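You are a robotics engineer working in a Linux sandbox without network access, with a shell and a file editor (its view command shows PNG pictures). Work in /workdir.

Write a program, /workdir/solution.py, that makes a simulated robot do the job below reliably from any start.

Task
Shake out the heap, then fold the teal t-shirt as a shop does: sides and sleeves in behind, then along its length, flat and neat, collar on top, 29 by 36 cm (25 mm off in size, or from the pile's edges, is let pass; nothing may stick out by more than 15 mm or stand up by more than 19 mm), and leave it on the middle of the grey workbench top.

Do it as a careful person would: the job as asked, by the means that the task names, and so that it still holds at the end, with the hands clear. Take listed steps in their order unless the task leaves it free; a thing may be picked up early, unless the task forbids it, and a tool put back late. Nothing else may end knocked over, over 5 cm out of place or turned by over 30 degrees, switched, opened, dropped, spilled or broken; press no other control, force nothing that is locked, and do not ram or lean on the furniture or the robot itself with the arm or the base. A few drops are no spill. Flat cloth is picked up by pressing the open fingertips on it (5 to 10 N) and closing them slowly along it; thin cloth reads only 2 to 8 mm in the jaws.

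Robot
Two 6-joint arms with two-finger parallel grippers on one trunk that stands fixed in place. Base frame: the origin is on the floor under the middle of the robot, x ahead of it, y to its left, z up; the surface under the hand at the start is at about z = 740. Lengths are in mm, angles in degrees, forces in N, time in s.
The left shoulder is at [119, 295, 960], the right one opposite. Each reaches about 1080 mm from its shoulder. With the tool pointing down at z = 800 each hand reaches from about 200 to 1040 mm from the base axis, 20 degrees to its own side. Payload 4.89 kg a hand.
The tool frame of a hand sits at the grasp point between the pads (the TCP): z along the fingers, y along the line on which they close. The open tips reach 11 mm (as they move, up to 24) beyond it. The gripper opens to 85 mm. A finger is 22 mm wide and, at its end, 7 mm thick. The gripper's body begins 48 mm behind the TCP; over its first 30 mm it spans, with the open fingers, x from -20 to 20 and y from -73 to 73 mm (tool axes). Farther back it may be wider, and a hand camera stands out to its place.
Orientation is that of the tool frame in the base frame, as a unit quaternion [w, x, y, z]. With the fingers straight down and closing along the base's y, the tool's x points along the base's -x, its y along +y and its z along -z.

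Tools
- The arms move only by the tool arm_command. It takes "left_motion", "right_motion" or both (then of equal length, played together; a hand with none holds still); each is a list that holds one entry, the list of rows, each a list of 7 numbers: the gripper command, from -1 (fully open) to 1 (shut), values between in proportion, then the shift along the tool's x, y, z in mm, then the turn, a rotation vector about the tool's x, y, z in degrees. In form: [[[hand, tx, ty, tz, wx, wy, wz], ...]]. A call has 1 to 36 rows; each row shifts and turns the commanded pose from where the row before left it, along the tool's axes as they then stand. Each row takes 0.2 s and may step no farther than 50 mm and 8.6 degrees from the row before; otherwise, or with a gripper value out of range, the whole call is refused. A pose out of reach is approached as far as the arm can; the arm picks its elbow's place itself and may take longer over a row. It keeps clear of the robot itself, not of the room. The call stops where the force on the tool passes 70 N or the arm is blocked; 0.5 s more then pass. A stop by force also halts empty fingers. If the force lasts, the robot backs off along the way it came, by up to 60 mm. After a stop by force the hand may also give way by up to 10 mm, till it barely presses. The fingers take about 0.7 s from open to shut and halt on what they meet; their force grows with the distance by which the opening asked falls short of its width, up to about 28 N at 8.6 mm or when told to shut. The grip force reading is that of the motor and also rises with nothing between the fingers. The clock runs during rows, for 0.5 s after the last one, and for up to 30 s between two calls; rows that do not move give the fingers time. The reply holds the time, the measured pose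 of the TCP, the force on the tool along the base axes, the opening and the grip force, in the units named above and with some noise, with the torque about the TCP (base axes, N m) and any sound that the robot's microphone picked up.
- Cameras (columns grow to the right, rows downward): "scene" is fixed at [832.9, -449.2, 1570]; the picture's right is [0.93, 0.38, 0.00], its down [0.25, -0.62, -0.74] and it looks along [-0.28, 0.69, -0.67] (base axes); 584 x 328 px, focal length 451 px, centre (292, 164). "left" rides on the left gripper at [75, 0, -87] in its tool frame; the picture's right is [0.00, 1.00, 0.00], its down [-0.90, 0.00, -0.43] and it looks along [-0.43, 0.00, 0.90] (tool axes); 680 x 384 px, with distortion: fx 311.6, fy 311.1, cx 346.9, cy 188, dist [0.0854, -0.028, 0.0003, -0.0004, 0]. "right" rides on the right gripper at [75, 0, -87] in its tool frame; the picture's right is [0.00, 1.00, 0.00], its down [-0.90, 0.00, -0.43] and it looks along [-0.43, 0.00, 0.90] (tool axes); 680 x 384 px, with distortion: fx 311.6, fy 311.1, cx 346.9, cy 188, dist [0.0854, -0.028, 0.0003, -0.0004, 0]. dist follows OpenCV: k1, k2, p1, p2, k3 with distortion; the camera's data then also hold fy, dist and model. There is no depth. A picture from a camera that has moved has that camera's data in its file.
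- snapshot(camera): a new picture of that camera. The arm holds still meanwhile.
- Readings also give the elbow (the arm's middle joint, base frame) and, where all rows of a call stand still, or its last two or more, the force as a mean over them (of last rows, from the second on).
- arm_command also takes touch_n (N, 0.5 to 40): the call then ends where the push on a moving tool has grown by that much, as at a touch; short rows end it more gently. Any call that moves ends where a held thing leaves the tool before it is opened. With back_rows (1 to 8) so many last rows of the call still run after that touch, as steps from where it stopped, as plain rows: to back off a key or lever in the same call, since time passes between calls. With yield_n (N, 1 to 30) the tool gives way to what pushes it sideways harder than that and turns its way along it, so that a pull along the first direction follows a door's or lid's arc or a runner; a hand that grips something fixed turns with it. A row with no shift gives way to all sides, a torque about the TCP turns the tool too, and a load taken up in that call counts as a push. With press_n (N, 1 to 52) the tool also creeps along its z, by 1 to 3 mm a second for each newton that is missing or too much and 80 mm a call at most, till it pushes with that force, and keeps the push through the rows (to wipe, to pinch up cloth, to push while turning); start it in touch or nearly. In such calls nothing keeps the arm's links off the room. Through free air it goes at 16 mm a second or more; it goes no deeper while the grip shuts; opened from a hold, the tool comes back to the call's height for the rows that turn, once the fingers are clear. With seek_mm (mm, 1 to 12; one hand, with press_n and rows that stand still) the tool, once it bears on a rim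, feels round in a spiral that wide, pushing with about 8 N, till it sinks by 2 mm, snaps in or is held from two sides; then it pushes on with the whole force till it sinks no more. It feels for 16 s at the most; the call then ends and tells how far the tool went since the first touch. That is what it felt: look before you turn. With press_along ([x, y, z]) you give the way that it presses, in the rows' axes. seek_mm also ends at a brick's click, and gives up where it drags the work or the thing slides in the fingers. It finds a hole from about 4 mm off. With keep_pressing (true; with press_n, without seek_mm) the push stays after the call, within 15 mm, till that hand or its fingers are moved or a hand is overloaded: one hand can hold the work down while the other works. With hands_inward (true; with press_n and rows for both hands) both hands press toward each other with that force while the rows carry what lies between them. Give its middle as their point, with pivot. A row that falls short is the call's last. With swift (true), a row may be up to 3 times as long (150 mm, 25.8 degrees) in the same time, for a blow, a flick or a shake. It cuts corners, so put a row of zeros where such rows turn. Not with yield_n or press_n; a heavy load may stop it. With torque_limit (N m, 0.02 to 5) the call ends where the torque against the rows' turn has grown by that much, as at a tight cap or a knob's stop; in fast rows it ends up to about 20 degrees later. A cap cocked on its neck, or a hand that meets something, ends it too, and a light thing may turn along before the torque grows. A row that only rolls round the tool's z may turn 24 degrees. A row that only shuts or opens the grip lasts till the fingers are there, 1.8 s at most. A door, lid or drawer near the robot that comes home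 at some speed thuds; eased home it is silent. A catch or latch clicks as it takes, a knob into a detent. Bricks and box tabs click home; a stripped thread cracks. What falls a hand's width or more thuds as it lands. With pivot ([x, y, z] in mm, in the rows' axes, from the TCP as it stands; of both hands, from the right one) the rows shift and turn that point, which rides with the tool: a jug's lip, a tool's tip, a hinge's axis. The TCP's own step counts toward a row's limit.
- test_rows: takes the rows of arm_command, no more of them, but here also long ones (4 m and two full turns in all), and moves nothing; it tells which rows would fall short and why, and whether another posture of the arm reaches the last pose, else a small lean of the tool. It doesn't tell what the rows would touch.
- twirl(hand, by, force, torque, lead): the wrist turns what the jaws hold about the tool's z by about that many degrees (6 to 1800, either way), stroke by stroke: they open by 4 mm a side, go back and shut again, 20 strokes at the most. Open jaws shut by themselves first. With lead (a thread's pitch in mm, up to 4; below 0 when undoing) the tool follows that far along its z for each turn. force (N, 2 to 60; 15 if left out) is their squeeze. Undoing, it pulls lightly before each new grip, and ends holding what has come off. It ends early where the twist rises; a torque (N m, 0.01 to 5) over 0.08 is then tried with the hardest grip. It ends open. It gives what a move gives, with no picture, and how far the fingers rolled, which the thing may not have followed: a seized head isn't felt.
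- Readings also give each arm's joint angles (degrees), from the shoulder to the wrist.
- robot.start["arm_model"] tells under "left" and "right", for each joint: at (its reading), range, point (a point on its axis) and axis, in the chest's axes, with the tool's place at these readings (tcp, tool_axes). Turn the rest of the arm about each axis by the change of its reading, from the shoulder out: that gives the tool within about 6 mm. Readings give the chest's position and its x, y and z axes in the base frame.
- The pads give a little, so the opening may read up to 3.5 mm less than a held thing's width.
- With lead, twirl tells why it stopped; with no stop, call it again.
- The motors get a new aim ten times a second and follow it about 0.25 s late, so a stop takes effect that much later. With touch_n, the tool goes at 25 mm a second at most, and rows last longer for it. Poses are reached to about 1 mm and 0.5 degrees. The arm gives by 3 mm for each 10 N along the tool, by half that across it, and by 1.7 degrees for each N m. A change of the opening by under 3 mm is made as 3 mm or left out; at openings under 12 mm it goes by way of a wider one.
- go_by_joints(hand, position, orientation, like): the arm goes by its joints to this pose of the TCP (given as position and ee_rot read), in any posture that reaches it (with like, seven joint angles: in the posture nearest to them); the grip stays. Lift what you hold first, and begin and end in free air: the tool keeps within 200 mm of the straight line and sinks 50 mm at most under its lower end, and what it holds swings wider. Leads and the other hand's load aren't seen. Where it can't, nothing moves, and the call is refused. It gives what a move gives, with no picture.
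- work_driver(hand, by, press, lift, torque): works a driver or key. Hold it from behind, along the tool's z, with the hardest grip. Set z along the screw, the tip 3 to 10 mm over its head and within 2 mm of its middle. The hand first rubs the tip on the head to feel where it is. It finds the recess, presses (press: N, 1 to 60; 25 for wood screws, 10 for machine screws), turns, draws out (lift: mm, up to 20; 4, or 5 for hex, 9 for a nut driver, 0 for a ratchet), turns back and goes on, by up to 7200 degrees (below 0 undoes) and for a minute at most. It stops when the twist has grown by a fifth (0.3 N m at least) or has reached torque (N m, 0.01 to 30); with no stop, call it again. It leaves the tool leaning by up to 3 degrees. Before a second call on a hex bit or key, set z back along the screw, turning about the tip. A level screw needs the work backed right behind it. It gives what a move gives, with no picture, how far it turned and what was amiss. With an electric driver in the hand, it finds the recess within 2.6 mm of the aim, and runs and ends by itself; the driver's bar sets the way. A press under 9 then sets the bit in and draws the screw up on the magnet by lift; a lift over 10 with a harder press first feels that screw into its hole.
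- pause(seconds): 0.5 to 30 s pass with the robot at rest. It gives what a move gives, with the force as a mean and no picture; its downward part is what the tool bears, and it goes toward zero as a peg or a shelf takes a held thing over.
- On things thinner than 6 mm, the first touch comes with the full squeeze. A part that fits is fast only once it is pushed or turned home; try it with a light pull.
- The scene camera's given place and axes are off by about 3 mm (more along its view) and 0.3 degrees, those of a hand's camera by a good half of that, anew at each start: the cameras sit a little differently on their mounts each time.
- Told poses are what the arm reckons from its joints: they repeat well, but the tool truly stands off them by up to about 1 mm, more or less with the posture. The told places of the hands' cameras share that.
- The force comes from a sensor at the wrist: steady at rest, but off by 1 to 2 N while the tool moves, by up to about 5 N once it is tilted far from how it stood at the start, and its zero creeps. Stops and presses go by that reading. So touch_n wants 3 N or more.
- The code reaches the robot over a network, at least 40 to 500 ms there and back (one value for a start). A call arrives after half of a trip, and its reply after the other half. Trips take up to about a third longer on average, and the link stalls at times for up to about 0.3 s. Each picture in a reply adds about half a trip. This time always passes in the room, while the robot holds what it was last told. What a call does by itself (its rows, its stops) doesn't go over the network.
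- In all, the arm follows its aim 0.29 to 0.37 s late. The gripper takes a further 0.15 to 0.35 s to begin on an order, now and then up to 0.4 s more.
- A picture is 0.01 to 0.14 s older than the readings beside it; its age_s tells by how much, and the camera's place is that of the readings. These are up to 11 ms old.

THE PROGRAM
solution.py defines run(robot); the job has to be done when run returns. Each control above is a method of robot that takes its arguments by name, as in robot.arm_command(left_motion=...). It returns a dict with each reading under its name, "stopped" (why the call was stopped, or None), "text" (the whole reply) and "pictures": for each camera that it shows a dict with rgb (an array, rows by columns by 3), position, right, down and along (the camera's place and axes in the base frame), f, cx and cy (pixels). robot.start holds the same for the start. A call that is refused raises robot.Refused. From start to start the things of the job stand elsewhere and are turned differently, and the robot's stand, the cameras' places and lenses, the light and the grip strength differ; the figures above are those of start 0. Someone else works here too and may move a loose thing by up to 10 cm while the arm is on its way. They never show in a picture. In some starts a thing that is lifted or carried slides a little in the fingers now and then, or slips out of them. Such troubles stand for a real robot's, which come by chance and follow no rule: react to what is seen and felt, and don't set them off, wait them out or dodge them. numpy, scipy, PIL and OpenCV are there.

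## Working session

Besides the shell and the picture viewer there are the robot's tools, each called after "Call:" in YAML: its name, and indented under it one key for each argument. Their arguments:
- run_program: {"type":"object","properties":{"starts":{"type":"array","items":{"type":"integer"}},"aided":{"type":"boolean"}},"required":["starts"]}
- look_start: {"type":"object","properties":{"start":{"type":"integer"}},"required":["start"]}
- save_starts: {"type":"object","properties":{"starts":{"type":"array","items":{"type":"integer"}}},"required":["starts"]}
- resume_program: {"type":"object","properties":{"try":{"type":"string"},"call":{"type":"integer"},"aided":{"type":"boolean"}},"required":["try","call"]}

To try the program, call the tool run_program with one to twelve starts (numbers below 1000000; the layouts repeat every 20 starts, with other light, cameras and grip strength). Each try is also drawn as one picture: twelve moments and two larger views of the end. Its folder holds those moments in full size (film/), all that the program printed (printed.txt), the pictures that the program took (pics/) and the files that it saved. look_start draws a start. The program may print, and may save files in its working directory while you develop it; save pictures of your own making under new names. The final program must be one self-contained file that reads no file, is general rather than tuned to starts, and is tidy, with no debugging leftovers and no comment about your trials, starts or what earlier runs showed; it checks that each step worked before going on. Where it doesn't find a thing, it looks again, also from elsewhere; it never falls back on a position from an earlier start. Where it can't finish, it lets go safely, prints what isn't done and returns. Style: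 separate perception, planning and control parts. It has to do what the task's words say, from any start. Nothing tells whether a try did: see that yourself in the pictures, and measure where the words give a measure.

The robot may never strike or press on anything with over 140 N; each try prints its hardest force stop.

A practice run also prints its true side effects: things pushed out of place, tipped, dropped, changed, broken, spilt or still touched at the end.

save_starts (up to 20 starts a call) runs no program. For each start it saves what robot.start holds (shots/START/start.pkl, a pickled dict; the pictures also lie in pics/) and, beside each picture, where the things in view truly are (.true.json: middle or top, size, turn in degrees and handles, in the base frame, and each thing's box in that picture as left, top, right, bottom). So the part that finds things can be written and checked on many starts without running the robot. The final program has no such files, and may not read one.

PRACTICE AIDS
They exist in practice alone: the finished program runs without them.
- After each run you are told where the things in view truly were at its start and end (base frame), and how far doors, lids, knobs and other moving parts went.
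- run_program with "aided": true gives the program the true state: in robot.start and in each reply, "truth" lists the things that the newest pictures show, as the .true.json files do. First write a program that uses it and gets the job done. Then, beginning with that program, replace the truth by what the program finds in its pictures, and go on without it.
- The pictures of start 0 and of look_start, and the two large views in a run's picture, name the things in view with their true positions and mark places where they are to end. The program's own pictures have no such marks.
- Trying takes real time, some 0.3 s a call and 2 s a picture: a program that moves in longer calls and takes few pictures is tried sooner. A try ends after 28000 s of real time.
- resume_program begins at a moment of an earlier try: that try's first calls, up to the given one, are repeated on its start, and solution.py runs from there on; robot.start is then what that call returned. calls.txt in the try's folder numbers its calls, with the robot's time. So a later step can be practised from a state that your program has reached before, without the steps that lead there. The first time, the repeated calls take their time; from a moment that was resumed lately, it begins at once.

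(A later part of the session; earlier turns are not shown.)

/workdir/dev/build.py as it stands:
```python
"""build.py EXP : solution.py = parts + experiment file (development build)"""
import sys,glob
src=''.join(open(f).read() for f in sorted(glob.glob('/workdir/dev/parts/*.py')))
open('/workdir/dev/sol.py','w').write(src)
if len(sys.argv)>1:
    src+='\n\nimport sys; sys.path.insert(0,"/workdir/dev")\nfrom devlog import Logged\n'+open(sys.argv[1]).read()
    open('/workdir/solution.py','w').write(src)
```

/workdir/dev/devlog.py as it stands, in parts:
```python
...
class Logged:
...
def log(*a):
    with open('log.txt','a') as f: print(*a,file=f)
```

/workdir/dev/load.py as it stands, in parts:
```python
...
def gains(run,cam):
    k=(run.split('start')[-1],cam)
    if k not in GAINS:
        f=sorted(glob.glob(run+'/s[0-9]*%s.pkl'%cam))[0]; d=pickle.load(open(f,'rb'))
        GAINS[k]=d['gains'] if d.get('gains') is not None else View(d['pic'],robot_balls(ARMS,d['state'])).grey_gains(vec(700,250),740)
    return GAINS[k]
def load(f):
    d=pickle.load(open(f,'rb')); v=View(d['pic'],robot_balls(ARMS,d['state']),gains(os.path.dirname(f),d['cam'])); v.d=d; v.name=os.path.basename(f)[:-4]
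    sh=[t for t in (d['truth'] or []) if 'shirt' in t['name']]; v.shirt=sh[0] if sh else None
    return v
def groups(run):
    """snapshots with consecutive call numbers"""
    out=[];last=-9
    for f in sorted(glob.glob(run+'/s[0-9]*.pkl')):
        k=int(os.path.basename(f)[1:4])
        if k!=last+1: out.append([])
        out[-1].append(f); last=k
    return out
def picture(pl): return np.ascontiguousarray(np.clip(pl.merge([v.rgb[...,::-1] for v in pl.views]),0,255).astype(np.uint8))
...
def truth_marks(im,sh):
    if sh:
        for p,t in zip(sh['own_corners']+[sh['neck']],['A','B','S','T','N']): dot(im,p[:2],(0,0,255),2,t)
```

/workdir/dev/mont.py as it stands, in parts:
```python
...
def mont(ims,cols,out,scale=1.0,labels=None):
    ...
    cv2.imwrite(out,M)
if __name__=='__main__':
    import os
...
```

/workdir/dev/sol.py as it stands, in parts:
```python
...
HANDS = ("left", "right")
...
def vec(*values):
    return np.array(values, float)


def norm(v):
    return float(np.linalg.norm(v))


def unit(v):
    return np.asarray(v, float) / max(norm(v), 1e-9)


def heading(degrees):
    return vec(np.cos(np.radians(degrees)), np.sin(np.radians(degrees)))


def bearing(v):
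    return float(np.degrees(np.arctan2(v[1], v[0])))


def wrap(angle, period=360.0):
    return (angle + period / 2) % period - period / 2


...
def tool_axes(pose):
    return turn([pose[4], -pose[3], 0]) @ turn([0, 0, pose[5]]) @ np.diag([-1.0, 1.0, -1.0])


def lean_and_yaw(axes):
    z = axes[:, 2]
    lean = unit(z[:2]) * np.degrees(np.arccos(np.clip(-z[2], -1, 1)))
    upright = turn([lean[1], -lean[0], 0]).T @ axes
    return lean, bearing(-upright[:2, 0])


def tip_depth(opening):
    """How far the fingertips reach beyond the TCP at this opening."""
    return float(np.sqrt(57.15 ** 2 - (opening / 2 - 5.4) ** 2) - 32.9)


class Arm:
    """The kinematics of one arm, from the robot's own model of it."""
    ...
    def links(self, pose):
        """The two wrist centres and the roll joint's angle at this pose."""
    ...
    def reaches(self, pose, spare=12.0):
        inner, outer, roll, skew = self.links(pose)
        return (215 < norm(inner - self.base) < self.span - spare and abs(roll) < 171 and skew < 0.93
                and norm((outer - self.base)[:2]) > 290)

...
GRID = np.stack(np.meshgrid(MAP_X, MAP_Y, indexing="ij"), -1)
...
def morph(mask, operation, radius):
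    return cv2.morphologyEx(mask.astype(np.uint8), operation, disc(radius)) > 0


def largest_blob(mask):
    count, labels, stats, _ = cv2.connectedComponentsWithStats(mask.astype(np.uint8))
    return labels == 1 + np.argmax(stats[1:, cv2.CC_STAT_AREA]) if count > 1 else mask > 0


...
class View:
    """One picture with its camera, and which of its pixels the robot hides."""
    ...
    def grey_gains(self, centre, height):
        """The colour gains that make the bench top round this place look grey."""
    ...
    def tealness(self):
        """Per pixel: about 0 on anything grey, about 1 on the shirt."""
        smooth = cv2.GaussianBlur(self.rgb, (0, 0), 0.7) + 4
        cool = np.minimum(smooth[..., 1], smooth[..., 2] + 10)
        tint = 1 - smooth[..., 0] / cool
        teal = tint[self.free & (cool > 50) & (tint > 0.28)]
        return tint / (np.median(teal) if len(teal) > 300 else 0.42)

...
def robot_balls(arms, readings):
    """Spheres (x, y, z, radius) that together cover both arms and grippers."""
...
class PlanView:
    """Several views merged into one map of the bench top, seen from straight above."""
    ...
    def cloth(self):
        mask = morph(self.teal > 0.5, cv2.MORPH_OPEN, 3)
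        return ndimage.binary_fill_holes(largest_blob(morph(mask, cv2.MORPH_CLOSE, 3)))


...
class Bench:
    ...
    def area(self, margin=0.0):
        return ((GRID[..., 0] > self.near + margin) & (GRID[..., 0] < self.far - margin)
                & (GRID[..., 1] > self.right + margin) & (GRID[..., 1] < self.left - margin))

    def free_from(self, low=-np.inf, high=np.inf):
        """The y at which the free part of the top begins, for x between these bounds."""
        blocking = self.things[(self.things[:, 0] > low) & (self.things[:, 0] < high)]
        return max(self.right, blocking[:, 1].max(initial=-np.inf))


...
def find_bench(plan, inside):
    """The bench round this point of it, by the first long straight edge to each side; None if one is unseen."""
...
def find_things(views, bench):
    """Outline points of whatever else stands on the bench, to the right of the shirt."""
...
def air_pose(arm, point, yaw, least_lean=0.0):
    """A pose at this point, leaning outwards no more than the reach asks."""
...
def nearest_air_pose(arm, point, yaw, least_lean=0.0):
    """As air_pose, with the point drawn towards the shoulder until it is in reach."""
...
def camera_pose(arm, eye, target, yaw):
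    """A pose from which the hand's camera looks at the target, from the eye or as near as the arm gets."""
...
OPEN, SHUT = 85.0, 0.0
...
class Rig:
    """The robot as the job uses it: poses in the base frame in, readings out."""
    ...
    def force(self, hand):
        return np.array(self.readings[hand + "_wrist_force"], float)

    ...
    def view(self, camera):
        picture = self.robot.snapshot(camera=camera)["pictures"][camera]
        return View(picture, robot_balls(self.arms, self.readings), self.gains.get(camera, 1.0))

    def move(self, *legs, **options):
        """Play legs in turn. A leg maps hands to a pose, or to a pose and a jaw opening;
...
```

```bash
cd /workdir; cat >> dev/parts/k_poses.py <<'E'


def tip_pose(point, lean, yaw, opening):
    """The pose that puts the lowest part of the fingertips at this point."""
    pose = vec(*point, *lean, yaw)
    axes = tool_axes(pose)
    pose[:3] -= axes[:, 2] * tip_depth(opening)
    pose[2] += 11 * abs(axes[2, 0])
    return pose


def pinch_pose(arm, point, closing, opening, near_yaw):
    """A pose with both fingertips on the point, closing as nearly along this bearing as the reach allows."""
    options = []
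    for skew in (0, -15, 15, -30, 30, -45, 45, -60, 60, -75, 75, 90):
        for yaw in wrap(closing - 90 + skew, 180) + vec(-180, 0, 180, 360):
            for lean in sorted(range(-45, 36, 5), key=abs):
                pose = tip_pose(point, heading(yaw) * lean, yaw, opening)
                if arm.reaches(pose) and arm.reaches(pose + vec(0, 0, 90, 0, 0, 0)):
                    options.append((abs(skew) + abs(lean) + abs(yaw - near_yaw) / 10, pose))
                    break
    return min(options, key=lambda option: option[0])[1] if options else None
E
cat > dev/parts/d_tips.py <<'E'


# =============================================================================
# Perception: the ends of the cloth
# =============================================================================

def tip_towards(mask, direction, inset=24.0):
    """A place to pinch just inside the cloth's farthest point that way, and the bearing into the cloth there."""
    points = GRID[morph(mask, cv2.MORPH_OPEN, 5)]
    reach = points @ direction
    tip = points[reach > reach.max() - 3]
    tip = tip[np.argmin(np.linalg.norm(tip - tip.mean(0), axis=1))]
    inwards = unit(points[np.linalg.norm(points - tip, axis=1) < 60].mean(0) - tip)
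    return tip + inwards * inset, bearing(inwards)


def lowest_height(view, line):
    """The height of the lowest cloth that hangs on the vertical line through this point; None if none shows."""
    mask = largest_blob(morph((view.tealness() > 0.55) & view.free, cv2.MORPH_OPEN, 5))
    rows, columns = np.nonzero(mask[::2, ::2])
    if len(rows) < 40:
        return None
    rays = view.rays(np.column_stack([columns, rows]) * 2.0)
    across = line - view.eye[:2]
    return float(np.min(view.eye[2] + rays[:, 2] * (across @ across) / np.maximum(rays[:, :2] @ across, 1e-6)))
E
cat > dev/e2.py <<'E'
from devlog import log
def raised(pose,h): return pose+vec(0,0,h,0,0,0)
class Job:
    def __init__(s,robot):
        s.robot=robot; s.rig=Rig(robot); s.arms=s.rig.arms
    def survey(s):
        rig=s.rig; balls=robot_balls(rig.arms,rig.readings)
        guess=(rig.pose('left')[:2]+rig.pose('right')[:2])/2+vec(150,0)
        views=[]
        for cam,p in s.robot.start['pictures'].items():
            rig.gains[cam]=View(p,balls).grey_gains(guess,740); views.append(View(p,balls,rig.gains[cam]))
        c=GRID[PlanView(views,780).cloth()].mean(0)
        rig.move({**{h:camera_pose(rig.arms[h],vec(c[0]-110,c[1]+dy,1400),vec(c[0]+20,c[1]+dy,740),180) for h,dy in(('left',250),('right',-230))},'speed':130})
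        views=[rig.view(cam) for cam in('left','right','scene')]
        plan=PlanView(views,740); s.bench=b=find_bench(plan,c); b.things=find_things(views,b)
        log('bench',np.round([b.near,b.far,b.right,b.left]),b.free_from())
        return PlanView(views,750)
    def look(s,hands=HANDS):
        rig,b=s.rig,s.bench; y=(b.free_from()+b.left)/2
        rig.move({**{h:raised(rig.pose(h),120) for h in hands},'speed':120},{**{h:camera_pose(rig.arms[h],vec(b.near+230,y+dy,1400),vec(b.near+340,y+dy,740),180) for h,dy in(('left',180),('right',-230)) if h in hands},'speed':140})
        return PlanView([rig.view(cam) for cam in(*hands,'scene')],b.top+5)
    def pinch(s,spots,opening=45,other={}):
        rig,b=s.rig,s.bench
        poses={h:pinch_pose(s.arms[h],vec(*p,b.top),cl,opening,rig.pose(h)[5]) for h,(p,cl) in spots.items()}
        log('pinch',{h:p.round().tolist() for h,p in poses.items()})
        rig.move({**{h:[*raised(p,90),opening] for h,p in poses.items()},**other,'speed':140},{**{h:raised(p,14) for h,p in poses.items()},'speed':60})
        for _ in range(3):
            rig.move({**{h:raised(rig.pose(h),-1) for h in poses},'rows':3},press_n=7)
            if all(rig.force(h)[2]>4 for h in poses): break
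        rise=tip_depth(0)-tip_depth(opening)
        rig.move({**{h:[*raised(rig.pose(h),rise),0] for h in poses},'rows':4,'ease':True},{**{h:raised(rig.pose(h),rise+0.5) for h in poses},'rows':2},press_n=7)
    def release(s,hands):
        rig=s.rig
        rig.move({**{h:[*raised(rig.pose(h),2),60] for h in hands},'rows':3})
        for h in hands: rig.jaws[h]=OPEN
    def hang(s):
        rig,b=s.rig,s.bench; L,R=s.arms['left'],s.arms['right']
        T=vec(max(b.near+170,500),b.free_from()+190)
        here=rig.pose('left'); yaw=float(np.clip(here[5],-90,90))
        top=nearest_air_pose(L,vec(*T,1640),yaw,40); mid=nearest_air_pose(L,vec(*((T+here[:2])/2),1150),(yaw+here[5])/2,10)
        eye=camera_pose(R,vec(T[0]-80,T[1]-450,1180),vec(*T,1000),90)
        low=raised(top,-220)
        rig.move({'left':raised(here,50),'speed':60},{'left':mid,'speed':120},{'left':top,'right':eye,'speed':130},*[{'left':p,'speed':140} for p in(low,top,low,top)],{'left':top,'rows':3})
        z=lowest_height(rig.view('right'),top[:2])
        hand=rig.pose('left')[:3]
        length=hand[2]-(z if z is not None else 1300); log('hang length',length,'z',z)
        if z is not None and z<b.top+20: length=max(length,930)
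        start=nearest_air_pose(L,vec(*T,min(b.top+length,hand[2])),yaw,20)
        end=nearest_air_pose(L,vec(T[0],T[1]+min(520,length),max(b.top+100,b.top+length-420)),yaw,10)
        eye=camera_pose(R,vec(T[0]-60,T[1]-120,b.top+400),vec(T[0],T[1]+20,b.top),90)
        rig.move({'left':start,'speed':100},{'left':end,'right':eye,'speed':80})
        plan=PlanView([rig.view('right')],b.top+6); rig.view('scene')
        tip,inw=tip_towards(plan.cloth()&b.area(),vec(0,-1)); log('tip',tip,inw)
        return length,tip,inw
    def pair(s,x,z,ys,yaws,least=0):
        while True:
            poses={h:air_pose(s.arms[h],vec(x,ys[h],z),yaws[h],least) for h in HANDS}
            if all(p is not None for p in poses.values()): return poses
            d=unit(vec(500-x,1150-z))*10; x+=d[0]; z+=d[1]
    def run(s):
        rig=s.rig; plan=s.survey(); b=s.bench
        m=plan.cloth(); pts=GRID[m]; c=pts.mean(0)
        tip,inw=tip_towards(m,unit(pts[np.argmax(np.linalg.norm(pts-c,axis=1))]-c))
        away={'right':nearest_air_pose(s.arms['right'],vec(450,b.free_from()-250,1150),120)}
        for i in range(3):
            s.pinch({'left':(tip,inw+90)},other=away)
            length,tip,inw=s.hang()
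            if length>860 or i==2: break
            p=rig.pose('left'); rig.move({'left':nearest_air_pose(s.arms['left'],vec(p[0],min(p[1]+60,b.left-80),b.top+60),p[5]),'speed':100}); s.release(['left'])
            rig.move({'left':raised(rig.pose('left'),150),**away,'speed':120})
        s.pinch({'right':(tip,inw+90)})
        yaws={h:float(np.clip(rig.pose(h)[5],-70,90)) for h in HANDS}
        sep=min(length,950)-120; yl=b.left-40
        ys={'left':yl,'right':yl-sep}
        rig.move({'right':raised(rig.pose('right'),80),'speed':80},{**s.pair(b.near+150,1420,ys,yaws,30),'speed':110})
        p=rig.pose('right'); p[1]-=250; rig.move({'right':p,'speed':10},touch_n=5)
        ys={h:rig.pose(h)[1] for h in HANDS}; ys['right']+=10; log('taut',ys['left']-ys['right'])
        hi,lo=s.pair(b.near+200,1450,ys,yaws,30),s.pair(b.near+200,1270,ys,yaws,30)
        rig.move(*[{**p,'speed':140} for p in(hi,lo,hi,lo,hi)],{**s.pair(b.near+480,1400,ys,yaws,30),'speed':130},{**s.pair(b.near+480,1250,ys,yaws,20),'speed':130},{**s.pair(b.near+200,950,ys,yaws),'speed':120},{**s.pair(max(b.near+60,380),b.top+70,ys,yaws),'speed':90})
        s.release(['left']); plan=s.look(['left'])
        tip,inw=tip_towards(plan.cloth()&b.area(),vec(1,0)); log('third',tip,inw)
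        s.pinch({'left':(tip,inw+90)})
        yaws={h:float(np.clip(rig.pose(h)[5],-70,90)) for h in HANDS}
        yr=b.free_from()+40
        ys={'left':yr+430,'right':yr}
        rig.move({'left':raised(rig.pose('left'),100),'right':raised(rig.pose('right'),100),'speed':100},{**s.pair(b.near+150,1520,ys,yaws,30),'speed':110})
        for k in range(3):
            p=rig.pose('left'); p[1]+=170
            if rig.move({'left':p,'speed':10},touch_n=5): break
        ys={h:rig.pose(h)[1] for h in HANDS}; ys['left']-=6; log('taut',ys['left']-ys['right'])
        shift=(b.free_from()+b.left)/2-(ys['left']+ys['right'])/2; ys={h:y+shift for h,y in ys.items()}
        hi,lo=s.pair(b.near+100,1560,ys,yaws,30),s.pair(b.near+100,1400,ys,yaws,30)
        rig.move(*[{**p,'speed':140} for p in(hi,lo,hi,lo,hi)],{**hi,'rows':2})
        rig.view('scene')
        rig.move({**s.pair(b.near+480,1480,ys,yaws,30),'speed':145},{**s.pair(b.near+480,1300,ys,yaws,20),'speed':145},{**s.pair(b.near+250,950,ys,yaws),'speed':145},{**s.pair(max(b.near+40,380),b.top+40,ys,yaws),'speed':80})
        s.release(HANDS); s.look()
def run(robot):
    Job(Logged(robot)).run()
E
python3 dev/build.py dev/e2.py; cat > dev/fake.py <<'E'
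"""A kinematic stand-in for the robot: catches crashes and bad rows before a real run."""
import pickle,numpy as np,sys,os,glob
from scipy.spatial.transform import Rotation as Rot
sys.path.insert(0,'/workdir/dev')
import sol
class Fake:
    class Refused(Exception): pass
    def __init__(s,k,pics):
        s.start=pickle.load(open('/workdir/shots/%d/start.pkl'%k,'rb')); s.r={k:v for k,v in s.start.items() if k!='pictures'}
        s.arms={h:sol.Arm(h,s.start['arm_model'][h],np.array(s.start['chest position'])) for h in sol.HANDS}
        s.pics=pics; s.yaw={h:0 for h in sol.HANDS}
    def arm_command(s,**kw):
        r=dict(s.r); n=0
        for h in sol.HANDS:
            if h+'_motion' not in kw: continue
            rows=kw[h+'_motion'][0]; n=len(rows); assert 1<=n<=36
            p=np.array(r[h+'_position']); q=r[h+'_ee_rot']; R=Rot.from_quat([*q[1:],q[0]]); f=3 if kw.get('swift') else 1
            for i,row in enumerate(rows):
                assert np.linalg.norm(row[1:4])<=50*f and np.linalg.norm(row[4:])<=8.6*f and abs(row[0])<=1,(h,i,row)
                p=p+R.apply(row[1:4]); R=R*Rot.from_rotvec(row[4:],degrees=True)
                l,y=sol.lean_and_yaw(R.as_matrix()); s.yaw[h]+=sol.wrap(y-s.yaw[h]); pose=sol.vec(*p,*l,s.yaw[h])
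                if not s.arms[h].reaches(pose,-3): print('UNREACHABLE',h,i,pose.round().tolist(),np.round(np.linalg.norm(s.arms[h].links(pose)[0]-s.arms[h].base)),np.round(s.arms[h].links(pose)[2:],2))
            q=R.as_quat(); r[h+'_position']=p.tolist(); r[h+'_ee_rot']=[q[3],*q[:3]]; r[h+'_width']=max(4,(1-row[0])*42.5); r[h+'_grasp_force']=30 if row[0]>0.95 else 0
            j=list(r[h+'_joint angles']); j[6]=s.arms[h].side*s.arms[h].links(pose)[2]; r[h+'_joint angles']=j
            r[h+'_wrist_force']=[0,0,7 if 'press_n' in kw else 0]
        r['time']+=n*0.2+0.8; r['stopped']=None; r['text']=''; s.r=r; return r
    def pause(s,seconds): return s.r
    def snapshot(s,camera): return {'pictures':{camera:s.pics(camera)}}
E
cat > dev/t6.py <<'E'
import os,sys,glob,pickle; sys.path.insert(0,'/workdir/dev'); sys.path.insert(0,'/workdir')
from fake import Fake
import solution
os.makedirs('/tmp/fk',exist_ok=True); os.chdir('/tmp/fk')
for k in (0,4,14):
    open('log.txt','w')
    solution.run(Fake(k,lambda cam: pickle.load(open(glob.glob('/workdir/runs/005_start%d/s*%s.pkl'%(k,cam))[0],'rb'))['pic']))
    print(k,open('log.txt').read().split('\n')[-5][:100])
E
python3 dev/t6.py 2>&1 | tail -30
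```

```text
Traceback (most recent call last):
  File "/workdir/dev/t6.py", line 7, in <module>
    solution.run(Fake(k,lambda cam: pickle.load(open(glob.glob('/workdir/runs/005_start%d/s*%s.pkl'%(k,cam))[0],'rb'))['pic']))
    ~~~~~~~~~~~~^^^^^^^^^^^^^^^^^^^^^^^^^^^^^^^^^^^^^^^^^^^^^^^^^^^^^^^^^^^^^^^^^^^^^^^^^^^^^^^^^^^^^^^^^^^^^^^^^^^^^^^^^^^^^^^
  File "/workdir/solution.py", line 602, in run
    Job(Logged(robot)).run()
    ~~~~~~~~~~~~~~~~~~~~~~^^
  File "/workdir/solution.py", line 571, in run
    length,tip,inw=s.hang()
                   ~~~~~~^^
  File "/workdir/solution.py", line 553, in hang
    end=nearest_air_pose(L,vec(T[0],T[1]+min(520,length),max(b.top+100,b.top+length-420)),yaw,10)
  File "/workdir/solution.py", line 380, in nearest_air_pose
    raise ValueError("no pose within reach")
ValueError: no pose within reach
```

```bash
cd /workdir; sed -i 's/length=max(length,930)/length=930/' dev/e2.py; python3 dev/build.py dev/e2.py; python3 dev/t6.py 2>&1 | tail -30
```

```text
UNREACHABLE left 6 [547.0, 802.0, 1520.0, 29.0, 8.0, 90.0] 832.0 [35.57  0.34]
UNREACHABLE left 7 [547.0, 812.0, 1520.0, 29.0, 8.0, 90.0] 836.0 [34.98  0.34]
UNREACHABLE left 8 [547.0, 822.0, 1520.0, 29.0, 8.0, 90.0] 840.0 [34.41  0.34]
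UNREACHABLE left 9 [547.0, 832.0, 1520.0, 29.0, 8.0, 90.0] 843.0 [33.86  0.35]
UNREACHABLE left 10 [547.0, 842.0, 1520.0, 29.0, 8.0, 90.0] 847.0 [33.32  0.35]
UNREACHABLE left 11 [547.0, 852.0, 1520.0, 29.0, 8.0, 90.0] 851.0 [32.8   0.35]
UNREACHABLE left 12 [547.0, 862.0, 1520.0, 29.0, 8.0, 90.0] 855.0 [32.29  0.36]
UNREACHABLE left 13 [547.0, 872.0, 1520.0, 29.0, 8.0, 90.0] 860.0 [31.79  0.36]
UNREACHABLE left 14 [547.0, 882.0, 1520.0, 29.0, 8.0, 90.0] 864.0 [31.31  0.36]
UNREACHABLE left 15 [547.0, 892.0, 1520.0, 29.0, 8.0, 90.0] 868.0 [30.85  0.37]
UNREACHABLE left 16 [547.0, 902.0, 1520.0, 29.0, 8.0, 90.0] 873.0 [30.39  0.37]
UNREACHABLE left 0 [547.0, 912.0, 1520.0, 29.0, 8.0, 90.0] 877.0 [29.95  0.37]
UNREACHABLE left 1 [547.0, 922.0, 1520.0, 29.0, 8.0, 90.0] 882.0 [29.52  0.37]
UNREACHABLE left 2 [547.0, 932.0, 1520.0, 29.0, 8.0, 90.0] 886.0 [29.1   0.38]
UNREACHABLE left 3 [547.0, 942.0, 1520.0, 29.0, 8.0, 90.0] 891.0 [28.69  0.38]
UNREACHABLE left 4 [547.0, 952.0, 1520.0, 29.0, 8.0, 90.0] 896.0 [28.29  0.38]
UNREACHABLE left 5 [547.0, 962.0, 1520.0, 29.0, 8.0, 90.0] 901.0 [27.91  0.38]
UNREACHABLE left 6 [547.0, 972.0, 1520.0, 29.0, 8.0, 90.0] 906.0 [27.53  0.38]
UNREACHABLE left 7 [547.0, 982.0, 1520.0, 29.0, 8.0, 90.0] 911.0 [27.16  0.39]
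UNREACHABLE left 8 [547.0, 992.0, 1520.0, 29.0, 8.0, 90.0] 916.0 [26.81  0.39]
UNREACHABLE left 9 [547.0, 1002.0, 1520.0, 29.0, 8.0, 90.0] 921.0 [26.46  0.39]
UNREACHABLE left 10 [547.0, 1012.0, 1520.0, 29.0, 8.0, 90.0] 926.0 [26.12  0.39]
UNREACHABLE left 11 [547.0, 1022.0, 1520.0, 29.0, 8.0, 90.0] 932.0 [25.79  0.39]
UNREACHABLE left 12 [547.0, 1032.0, 1520.0, 29.0, 8.0, 90.0] 937.0 [25.46  0.4 ]
UNREACHABLE left 13 [547.0, 1042.0, 1520.0, 29.0, 8.0, 90.0] 943.0 [25.15  0.4 ]
UNREACHABLE left 14 [547.0, 1052.0, 1520.0, 29.0, 8.0, 90.0] 948.0 [24.84  0.4 ]
UNREACHABLE left 15 [547.0, 1062.0, 1520.0, 29.0, 8.0, 90.0] 954.0 [24.54  0.4 ]
UNREACHABLE left 16 [547.0, 1072.0, 1520.0, 29.0, 8.0, 90.0] 959.0 [24.25  0.4 ]
UNREACHABLE left 0 [522.0, 1023.0, 1540.0, 31.0, 26.0, 90.0] 870.0 [27.56  0.32]
14   #34 [   1 +0] t=68.2 (+2.4, 8 rows) {'swift': True} L [615, 686, 1286] F[0, 0, 0] w85.0 g0 R [616,
```

```bash
cd /workdir; python3 - <<'E'
p='dev/e2.py'; s=open(p).read()
s=s.replace('''        yr=b.free_from()+40
        ys={'left':yr+430,'right':yr}''','''        ym=min(300,(b.free_from()+b.left)/2)
        ys={'left':ym+215,'right':ym-215}''').replace("s.pair(b.near+150,1520,ys,yaws,30)","s.pair(min(500,b.near+150),1480,ys,yaws,60)").replace('''            p=rig.pose('left'); p[1]+=170
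            if rig.move({'left':p,'speed':10},touch_n=5): break''','''            if rig.move({**{h:rig.pose(h)+vec(0,80*s.arms[h].side,0,0,0,0) for h in HANDS},'speed':5},touch_n=5): break''')
open(p,'w').write(s)
E
python3 dev/build.py dev/e2.py; python3 dev/t6.py 2>&1 | tail -12
```

```text
UNREACHABLE right 8 [397.0, -117.0, 1480.0, 33.0, 50.0, 74.0] 591.0 [55.69  0.73]
UNREACHABLE right 9 [397.0, -122.0, 1480.0, 33.0, 50.0, 74.0] 591.0 [57.06  0.74]
UNREACHABLE right 10 [397.0, -127.0, 1480.0, 33.0, 50.0, 74.0] 592.0 [58.5   0.75]
UNREACHABLE right 11 [397.0, -131.0, 1480.0, 33.0, 50.0, 74.0] 592.0 [59.99  0.76]
UNREACHABLE right 12 [397.0, -136.0, 1480.0, 33.0, 50.0, 74.0] 593.0 [61.55  0.77]
UNREACHABLE right 13 [397.0, -141.0, 1480.0, 33.0, 50.0, 74.0] 594.0 [63.18  0.78]
UNREACHABLE right 14 [397.0, -146.0, 1480.0, 33.0, 50.0, 74.0] 595.0 [64.89  0.79]
UNREACHABLE right 15 [397.0, -150.0, 1480.0, 33.0, 50.0, 74.0] 596.0 [66.66  0.8 ]
UNREACHABLE right 16 [397.0, -155.0, 1480.0, 33.0, 50.0, 74.0] 598.0 [68.51  0.8 ]
0   #34 [   1 +0] t=66.6 (+2.2, 7 rows) {'swift': True} L [465, 641, 1286] F[0, 0, 0] w85.0 g0 R [465,
4   #34 [   1 +0] t=67.6 (+2.2, 7 rows) {'swift': True} L [662, 627, 1286] F[0, 0, 0] w85.0 g0 R [658,
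14   #34 [   1 +0] t=67.6 (+2.4, 8 rows) {'swift': True} L [615, 686, 1286] F[0, 0, 0] w85.0 g0 R [616,
```

```bash
cd /workdir; sed -i 's/s.pair(min(500,b.near+150),1480/s.pair(500,1480/; s/s.pair(b.near+100,1560,ys,yaws,30),s.pair(b.near+100,1400,ys,yaws,30)/s.pair(480,1560,ys,yaws,30),s.pair(480,1400,ys,yaws,30)/' dev/e2.py; python3 dev/build.py dev/e2.py; python3 dev/t6.py 2>&1 | tail -5
```

```text
UNREACHABLE right 23 [397.0, -220.0, 1420.0, 18.0, 24.0, 74.0] 659.0 [76.48  0.43]
UNREACHABLE right 24 [397.0, -230.0, 1420.0, 18.0, 24.0, 74.0] 660.0 [78.92  0.44]
0   #34 [   1 +0] t=66.2 (+2.2, 7 rows) {'swift': True} L [465, 641, 1286] F[0, 0, 0] w85.0 g0 R [465,
4   #34 [   1 +0] t=67.6 (+2.2, 7 rows) {'swift': True} L [662, 627, 1286] F[0, 0, 0] w85.0 g0 R [658,
14   #34 [   1 +0] t=67.6 (+2.4, 8 rows) {'swift': True} L [615, 686, 1286] F[0, 0, 0] w85.0 g0 R [616,
```

Call:
run_program:
  starts: [0,1,2,3,4,5]
  aided: true

```text
start 0: the program ran to its end; ended at 167 s after 64 calls; force stops 0; side effects: none; picture: runs/006_start0/film.png
truly, at the start (base frame, mm): teal t-shirt middle [592.0, 276.0, 786.0], its own corners (two of the hem, then the upper outer ends) [[494.0, 319.0, 742.0], [525.0, 300.0, 741.0], [495.0, 237.0, 770.0], [496.0, 250.0, 744.0]], the middle of its top edge [650.0, 255.0, 819.0], 12% lying open; washing basket middle [801.0, -118.0, 775.0], turned -173.0 degrees
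truly, at the end (base frame, mm): middle of the grey workbench top top [605.0, 260.0, 740.0], turned -90.0 degrees; teal t-shirt middle [660.0, 106.0, 765.0], its own corners (two of the hem, then the upper outer ends) [[628.0, 65.0, 743.0], [743.0, 171.0, 742.0], [615.0, 23.0, 741.0], [665.0, 174.0, 741.0]], the middle of its top edge [366.0, 129.0, 757.0], 22% lying open

start 1: the program ran to its end; ended at 149 s after 63 calls; force stops 0; side effects: none; picture: runs/006_start1/film.png
truly, at the start (base frame, mm): teal t-shirt middle [589.0, 285.0, 781.0], its own corners (two of the hem, then the upper outer ends) [[494.0, 272.0, 749.0], [597.0, 307.0, 741.0], [503.0, 178.0, 748.0], [514.0, 349.0, 741.0]], the middle of its top edge [695.0, 250.0, 744.0], 12% lying open; washing basket middle [735.0, -160.0, 775.0], turned 178.0 degrees
truly, at the end (base frame, mm): middle of the grey workbench top top [605.0, 260.0, 740.0], turned -90.0 degrees; teal t-shirt middle [508.0, 488.0, 746.0], its own corners (two of the hem, then the upper outer ends) [[801.0, 266.0, 742.0], [753.0, 706.0, 742.0], [372.0, 837.0, 766.0], [355.0, 155.0, 757.0]], the middle of its top edge [472.0, 495.0, 748.0], 70% lying open

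start 2: the program ran to its end; ended at 144 s after 63 calls; force stops 0; side effects: none; picture: runs/006_start2/film.png
truly, at the start (base frame, mm): teal t-shirt middle [651.0, 105.0, 781.0], its own corners (two of the hem, then the upper outer ends) [[746.0, 117.0, 749.0], [643.0, 83.0, 741.0], [738.0, 212.0, 748.0], [726.0, 40.0, 741.0]], the middle of its top edge [545.0, 139.0, 744.0], 12% lying open; washing basket middle [647.0, -302.0, 775.0], turned 173.0 degrees
truly, at the end (base frame, mm): middle of the grey workbench top top [655.0, 110.0, 740.0], turned -90.0 degrees; teal t-shirt middle [561.0, 316.0, 748.0], its own corners (two of the hem, then the upper outer ends) [[388.0, 54.0, 751.0], [540.0, 12.0, 742.0], [703.0, 327.0, 741.0], [400.0, 581.0, 753.0]], the middle of its top edge [688.0, 556.0, 742.0], 68% lying open

start 3: the program ran to its end; ended at 120 s after 39 calls; force stops 0; side effects: none; picture: runs/006_start3/film.png
truly, at the start (base frame, mm): teal t-shirt middle [749.0, 213.0, 786.0], its own corners (two of the hem, then the upper outer ends) [[847.0, 171.0, 742.0], [815.0, 189.0, 741.0], [845.0, 253.0, 770.0], [844.0, 239.0, 744.0]], the middle of its top edge [691.0, 235.0, 819.0], 12% lying open; washing basket middle [716.0, -173.0, 775.0], turned 154.0 degrees
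truly, at the end (base frame, mm): middle of the grey workbench top top [755.0, 210.0, 740.0], turned -90.0 degrees; teal t-shirt middle [757.0, 37.0, 758.0], its own corners (two of the hem, then the upper outer ends) [[483.0, 91.0, 754.0], [880.0, 48.0, 794.0], [938.0, -52.0, 741.0], [776.0, -52.0, 743.0]], the middle of its top edge [961.0, 61.0, 782.0], 24% lying open

start 4: the program ran to its end; ended at 149 s after 64 calls; force stops 1, the hardest at 70 N; side effects: none; picture: runs/006_start4/film.png
truly, at the start (base frame, mm): teal t-shirt middle [792.0, 276.0, 786.0], its own corners (two of the hem, then the upper outer ends) [[694.0, 318.0, 742.0], [725.0, 300.0, 741.0], [695.0, 237.0, 770.0], [696.0, 250.0, 744.0]], the middle of its top edge [850.0, 255.0, 819.0], 12% lying open; washing basket middle [851.0, -168.0, 775.0], turned -159.0 degrees
truly, at the end (base frame, mm): middle of the grey workbench top top [805.0, 260.0, 740.0], turned -90.0 degrees; teal t-shirt middle [636.0, 397.0, 746.0], its own corners (two of the hem, then the upper outer ends) [[902.0, 682.0, 742.0], [502.0, 768.0, 767.0], [605.0, 286.0, 748.0], [888.0, 151.0, 749.0]], the middle of its top edge [511.0, 109.0, 742.0], 76% lying open

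start 5: the program ran to its end; ended at 140 s after 62 calls; force stops 0; side effects: none; picture: runs/006_start5/film.png
truly, at the start (base frame, mm): teal t-shirt middle [751.0, 105.0, 781.0], its own corners (two of the hem, then the upper outer ends) [[846.0, 117.0, 749.0], [743.0, 82.0, 741.0], [838.0, 212.0, 748.0], [826.0, 40.0, 741.0]], the middle of its top edge [645.0, 139.0, 744.0], 12% lying open
truly, at the end (base frame, mm): middle of the grey workbench top top [755.0, 110.0, 740.0], turned -90.0 degrees; teal t-shirt middle [647.0, 332.0, 747.0], its own corners (two of the hem, then the upper outer ends) [[416.0, 68.0, 746.0], [801.0, -30.0, 742.0], [785.0, 416.0, 741.0], [423.0, 545.0, 767.0]], the middle of its top edge [736.0, 569.0, 742.0], 80% lying open
```

```bash
cd /workdir; cat > dev/show.py <<'E'
"""show.py out cols scale run:group ... ; run:* for all groups"""
from load import *
def plan_image(fs,z=745):
    vs=[load(f) for f in fs]; pl=PlanView(vs,z); im=picture(pl); m=pl.cloth()
    im[morph(m,cv2.MORPH_DILATE,2.5)^m]=(0,255,255); truth_marks(im,[v.shirt for v in vs if v.shirt][-1] if any(v.shirt for v in vs) else None)
    return im[70:520,70:560]
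if __name__=='__main__':
    ims=[];lab=[]
    for a in sys.argv[4:]:
        r,g=a.split(':')
        for run in sorted(glob.glob('/workdir/runs/'+r)):
            G=groups(run)
            for k in (range(len(G)) if g=='*' else map(int,g.split(','))):
                if k>=len(G): continue
                ims.append(plan_image(G[k])); lab.append(run.split('/')[-1].replace('start','')+' '+os.path.basename(G[k][0])[:4])
    mont(ims,int(sys.argv[2]),sys.argv[1],float(sys.argv[3]),lab)
E
cd dev; python3 show.py /tmp/m.png 4 0.95 '006_*:-2,-1'; grep -h "hang length\|taut" ../runs/006_*/log.txt | tr '\n' ';'; cut -c1-220 ../runs/006_start4/log.txt
```

```text
hang length 673.2016566777063 z 963.4983433222937;hang length 721.785461137946 z 916.014538862054;hang length 697.5750717157692 z 940.0249282842307;taut 652.6;taut 727.6999999999999;hang length 674.3206618191498 z 963.2793381808501;hang length 711.0638237586456 z 926.4361762413544;hang length 795.313375831656 z 843.186624168344;taut 754.8;taut 685.1;hang length 768.9752194203459 z 866.4247805796542;hang length 745.934104352305 z 890.865895647695;hang length 720.2866431162395 z 917.1133568837606;taut 689.5;taut 518.0;hang length 940.8362323759623 z 696.7637676240377;taut 1048.1;taut 823.3;hang length 648.5025356800245 z 988.2974643199755;hang length 739.2112683256898 z 898.4887316743102;hang length 719.5768296303572 z 917.6231703696428;taut 663.8;taut 631.6999999999999;hang length 746.9357423795557 z 890.2642576204444;hang length 733.0243230943552 z 904.6756769056449;hang length 716.3745900219913 z 920.6254099780087;taut 696.2;taut 552.3;  #1 [   2 +2] t=3.1 (+3.1, 10 rows) {'swift': True} L [660, 525, 1285] F[-1.0, -0.2, -2.2] w85.1 g0 R [661, 45, 1285] F[-1.5, 0.7, 0.2] w85.1 g0 
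  #2 snap left oc [[694, 318, 742], [725, 300, 741], [695, 237, 770], [696, 250, 744]] neck [850, 255, 819] open 0.12 top 881
  #3 snap right oc [[694, 318, 742], [725, 300, 741], [695, 237, 770], [696, 250, 744]] neck [850, 255, 819] open 0.12 top 881
  #4 snap scene oc [[694, 318, 742], [725, 300, 741], [695, 237, 770], [696, 250, 744]] neck [850, 255, 819] open 0.12 top 881
bench [ 448. 1243. -346.  873.] 17.5
pinch {'left': [718.0, 359.0, 762.0, -0.0, 0.0, 130.0]}
  #5 [  16 +9] t=7.8 (+4.7, 6 rows) {'swift': True} L [719, 359, 776] F[-1.1, -0.3, 1.1] w45.1 g0 R [450, -233, 1150] F[-0.1, 0.0, 0.4] w85.1 g0 
  #6 [  33 +18] t=9.5 (+1.7, 3 rows) {'press_n': 7} L [719, 360, 771] F[0.4, 0.3, 1.8] w45.1 g0 
  #7 [  51 +18] t=11.1 (+1.6, 3 rows) {'press_n': 7} L [719, 360, 768] F[-0.3, 0.1, 2.5] w45.1 g0 
  #8 [  69 +18] t=12.8 (+1.7, 3 rows) {'press_n': 7} L [720, 360, 766] F[0.3, -0.7, 6.3] w45.5 g2 
  #9 [ 115 +46] t=16.6 (+3.8, 6 rows) {'press_n': 7} L [719, 360, 768] F[-1.4, 0.7, 5.8] w4.4 g43 
  #10 [ 164 +50] t=21.9 (+5.3, 19 rows) {'swift': True} L [618, 204, 1637] F[-2.4, -0.6, -4.1] w4.4 g44 R [545, -129, 1164] F[-1.1, -2.1, 0.6] w85.1 g0 
  #11 snap right oc [[603, 207, 1592], [614, 244, 1226], [686, 148, 1005], [615, 211, 1277]] neck [599, 120, 1141] open 0.07 top 1656
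hang length 648.5025356800245 z 988.2974643199755
  #12 [ 198 +29] t=26.1 (+4.2, 12 rows) {'swift': True} L [620, 727, 967] F[0.0, -0.5, -0.5] w4.1 g44 R [572, 153, 1047] F[-0.1, 0.4, 0.3] w85.1 g0 
  #13 snap right oc [[580, 708, 915], [605, 497, 741], [687, 167, 743], [607, 496, 751]] neck [562, 272, 742] open 0.24 top 988
  #14 snap scene oc [[580, 708, 916], [605, 497, 741], [687, 167, 743], [607, 496, 751]] neck [562, 272, 742] open 0.24 top 989
tip [657.78560421 176.33779371] 83.3348373218912
  #15 [ 218 +11] t=28.7 (+2.6, 2 rows) {'swift': True} L [621, 787, 801] F[-0.7, -0.6, 0.8] w4.1 g44 
  #16 [ 232 +15] t=31.1 (+2.4, 3 rows)  L [621, 787, 803] F[0.1, -0.4, 0.4] w60.7 g0 
  #17 [ 243 +11] t=33.9 (+2.8, 4 rows) {'swift': True} L [621, 787, 953] F[-0.8, -0.1, 0.3] w85.1 g0 R [452, -233, 1151] F[-0.2, 0.4, -0.2] w85.1 g0 
pinch {'left': [658.0, 176.0, 762.0, 0.0, 0.0, 83.0]}
  #18 [ 253 +10] t=37.3 (+3.4, 7 rows) {'swift': True} L [657, 176, 777] F[-0.1, -0.4, 0.2] w45.1 g0 R [449, -232, 1149] F[0.2, 0.5, 0.1] w85.1 g0 
  #19 [ 261 +8] t=39.0 (+1.7, 3 rows) {'press_n': 7} L [657, 176, 769] F[-0.4, 0.0, 1.0] w45.1 g0 
  #20 [ 272 +11] t=40.6 (+1.6, 3 rows) {'press_n': 7} L [657, 176, 764] F[-1.3, 0.4, 4.9] w45.5 g0 
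  #21 [ 305 +32] t=44.7 (+4.1, 6 rows) {'press_n': 7} L [657, 176, 766] F[0.5, 1.0, 5.5] w3.7 g44 
  #22 [ 349 +45] t=50.0 (+5.3, 19 rows) {'swift': True} L [618, 206, 1638] F[-2.4, 0.0, -3.8] w3.7 g44 R [544, -129, 1165] F[-0.9, -2.3, 0.6] w85.1 g0 
  #23 snap right oc [[607, 212, 893], [712, 247, 1120], [645, 179, 1620], [642, 276, 1002]] neck [689, 154, 1347] open 0.07 top 1647
hang length 739.2112683256898 z 898.4887316743102
  #24 [ 387 +33] t=54.7 (+4.7, 11 rows) {'swift': True} L [620, 727, 1059] F[-0.5, -0.7, -0.7] w3.7 g43 R [573, 151, 1046] F[-0.5, 0.5, 0.2] w85.1 g0 
  #25 snap right oc [[620, 233, 742], [575, 530, 741], [629, 714, 1019], [620, 329, 741]] neck [632, 685, 761] open 0.21 top 1068
  #26 snap scene oc [[620, 233, 742], [575, 530, 741], [629, 714, 1019], [620, 329, 741]] neck [632, 685, 762] open 0.21 top 1068
tip [622.83611021 251.49764634] 89.19756975601031
  #27 [ 413 +17] t=57.7 (+3.0, 3 rows) {'swift': True} L [621, 788, 800] F[-0.5, -0.1, 1.4] w3.7 g44 
  #28 [ 430 +17] t=60.2 (+2.5, 3 rows)  L [621, 787, 802] F[0.1, -0.7, 0.7] w60.3 g0 
  #29 [ 436 +6] t=63.0 (+2.8, 4 rows) {'swift': True} L [620, 789, 952] F[-0.1, 0.4, 0.5] w85.1 g0 R [452, -232, 1150] F[-0.2, 0.1, -0.1] w85.1 g0 
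pinch {'left': [623.0, 251.0, 762.0, 0.0, 0.0, 89.0]}
  #30 [ 446 +10] t=66.2 (+3.2, 6 rows) {'swift': True} L [623, 250, 777] F[0.1, -0.6, 0.1] w45.1 g0 R [449, -233, 1150] F[0.2, 0.3, 0.0] w85.1 g0 
  #31 [ 456 +10] t=67.9 (+1.7, 3 rows) {'press_n': 7} L [623, 250, 768] F[0.3, 0.6, 1.1] w45.1 g0 
  #32 [ 468 +12] t=69.5 (+1.6, 3 rows) {'press_n': 7} L [624, 250, 766] F[-0.1, -0.1, 4.6] w45.5 g0 
  #33 [ 501 +33] t=73.2 (+3.7, 6 rows) {'press_n': 7} L [624, 250, 768] F[-1.6, -0.3, 6.2] w5.2 g43 
  #34 [ 556 +55] t=79.3 (+6.1, 19 rows) {'swift': True} L [617, 210, 1637] F[-2.5, -0.5, -4.0] w4.8 g44 R [544, -129, 1164] F[-1.3, -1.9, 0.6] w85.1 g0 
  #35 snap right oc [[641, 184, 1629], [714, 203, 1266], [616, 311, 915], [653, 150, 1075]] neck [624, 251, 950] open 0.07 top 1643
hang length 719.5768296303572 z 917.6231703696428
  #36 [ 596 +36] t=83.3 (+4.0, 11 rows) {'swift': True} L [619, 726, 1040] F[-0.2, -0.5, -0.4] w4.1 g44 R [573, 152, 1044] F[-0.4, 0.4, 0.3] w85.1 g0 
  #37 snap right oc [[623, 697, 1003], [672, 699, 742], [625, 343, 741], [675, 327, 769]] neck [620, 248, 742] open 0.23 top 1036
  #38 snap scene oc [[623, 697, 1003], [672, 699, 742], [625, 343, 741], [675, 327, 769]] neck [620, 248, 742] open 0.23 top 1036
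tip [650.98455869 233.24188153] 75.56055691902864
pinch {'right': [651.0, 233.0, 762.0, 0.0, 0.0, 76.0]}
  #39 [ 629 +21] t=86.5 (+3.2, 4 rows) {'swift': True} R [650, 234, 777] F[0.0, 0.3, 0.3] w45.1 g0 
  #40 [ 646 +17] t=88.1 (+1.6, 3 rows) {'press_n': 7} R [650, 234, 768] F[-0.2, 0.2, 1.5] w45.1 g1 
  #41 [ 664 +19] t=89.8 (+1.7, 3 rows) {'press_n': 7} R [650, 235, 766] F[-0.3, -0.8, 6.8] w45.5 g1 
  #42 [ 704 +40] t=93.5 (+3.7, 6 rows) {'press_n': 7} R [650, 235, 769] F[0.3, -0.1, 7.2] w4.8 g44 
  #43 [ 735 +31] t=96.0 (+2.5, 7 rows) {'swift': True} L [599, 834, 1419] F[0.6, -0.7, -0.7] w4.1 g44 R [601, 233, 1416] F[-1.9, -0.5, -0.4] w4.8 g44 
  #44 [ 793 +58] t=100.4 (+4.4, 25 rows) {'touch_n': 5} R [601, 157, 1416] F[-1.6, 2.5, -0.3] w4.8 g44 stopped in row 9 (right hand): the force on the tool changed by as much as was asked; the commanded pose now lies on 
taut 663.8
  #45 [ 838 +44] t=105.5 (+5.1, 19 rows) {'swift': True} L [508, 836, 810] F[0.3, -1.9, 0.5] w3.7 g44 R [507, 171, 811] F[0.1, 1.5, -0.6] w4.1 g44 
  #46 [ 849 +11] t=107.0 (+1.5, 3 rows)  L [508, 835, 810] F[-0.2, -0.2, -0.5] w30.7 g2 stopped in row 1 (left hand): the force on the tool passed its limit at 70 N (the readings are from after the stop); the commanded p
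  #47 [ 864 +15] t=109.2 (+2.2, 6 rows) {'swift': True} L [665, 624, 1286] F[-0.8, -0.2, -1.4] w85.1 g0  stops so far: 1, the hardest at 70 N
  #48 snap left oc [[519, 825, 792], [810, 673, 753], [601, 186, 741], [751, 461, 746]] neck [512, 173, 743] open 0.46 top 803
  #49 snap scene oc [[519, 825, 792], [810, 673, 753], [601, 186, 741], [751, 461, 746]] neck [512, 173, 743] open 0.46 top 803
third [783.83065877 666.02982549] -170.47813722710825
pinch {'left': [784.0, 666.0, 762.0, -0.0, -0.0, 190.0]}
  #50 [ 887 +16] t=112.8 (+3.6, 6 rows) {'swift': True} L [786, 664, 776] F[-0.2, -0.5, 0.3] w45.1 g0  stops so far: 1, the hardest at 70 N
  #51 [ 896 +10] t=114.4 (+1.6, 3 rows) {'press_n': 7} L [786, 664, 767] F[0.6, -0.3, 0.9] w45.1 g0  stops so far: 1, the hardest at 70 N
  #52 [ 907 +11] t=116.1 (+1.7, 3 rows) {'press_n': 7} L [786, 664, 764] F[-1.4, -1.0, 6.0] w45.1 g1  stops so far: 1, the hardest at 70 N
  #53 [ 959 +52] t=124.4 (+8.3, 6 rows) {'press_n': 7} L [786, 664, 766] F[0.1, 0.0, 6.3] w3.3 g5  stops so far: 1, the hardest at 70 N
  #54 [ 978 +19] t=127.1 (+2.7, 8 rows) {'swift': True} L [502, 514, 1477] F[-0.6, -0.5, -2.6] w3.0 g5 R [499, 85, 1479] F[-1.9, -1.9, 0.1] w4.1 g43  stops so far: 1, the hardest at 70 N
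  #55 [1006 +27] t=131.4 (+4.3, 16 rows) {'touch_n': 5} L [502, 593, 1476] F[-0.6, -2.3, -2.3] w3.0 g5 R [499, 4, 1479] F[-1.9, -0.2, -0.1] w4.1 g44  stops so far: 1, the hardest at 70 N
  #56 [1021 +16] t=133.8 (+2.4, 16 rows) {'touch_n': 5} L [501, 617, 1476] F[-1.2, -5.7, -2.0] w3.3 g6 R [499, -20, 1479] F[-1.6, 3.9, -0.4] w4.1 g43 stopped in row 8 (right hand): the force on the tool changed by as muc
taut 631.6999999999999
  #57 [1042 +20] t=137.2 (+3.4, 12 rows) {'swift': True} L [479, 760, 1560] F[0.6, -5.6, -1.3] w3.3 g6 R [481, 129, 1560] F[-1.7, 3.5, -0.6] w4.1 g44  stops so far: 1, the hardest at 70 N
  #58 snap scene oc [[480, 658, 1112], [489, 749, 1538], [495, 244, 1450], [467, 165, 1156]] neck [509, 154, 1518] open 0.11 top 1581
  #59 [1072 +29] t=141.4 (+4.2, 12 rows) {'swift': True} L [484, 760, 781] F[0.2, -4.8, 0.5] w3.3 g6 R [489, 129, 782] F[0.5, 4.7, 0.1] w3.3 g44  stops so far: 1, the hardest at 70 N
  #60 [1090 +18] t=144.4 (+3.0, 3 rows)  L [486, 762, 783] F[-0.4, -1.0, 0.2] w60.3 g0 R [489, 128, 783] F[0.0, 0.1, -0.4] w60.3 g0  stops so far: 1, the hardest at 70 N
  #61 [1092 +2] t=147.2 (+2.8, 8 rows) {'swift': True} L [667, 626, 1286] F[-1.1, -0.2, -1.4] w85.1 g0 R [662, 196, 1282] F[-1.8, 0.4, 0.5] w85.1 g0  stops so far: 1, the hardest at 70 N
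  #62 snap left oc [[902, 682, 742], [502, 768, 767], [605, 286, 748], [888, 151, 749]] neck [511, 109, 742] open 0.76 top 777
  #63 snap right oc [[902, 682, 742], [502, 768, 767], [605, 286, 748], [888, 151, 749]] neck [511, 109, 742] open 0.76 top 777
  #64 snap scene oc [[902, 682, 742], [502, 768, 767], [605, 286, 748], [888, 151, 749]] neck [511, 109, 742] open 0.76 top 777
```

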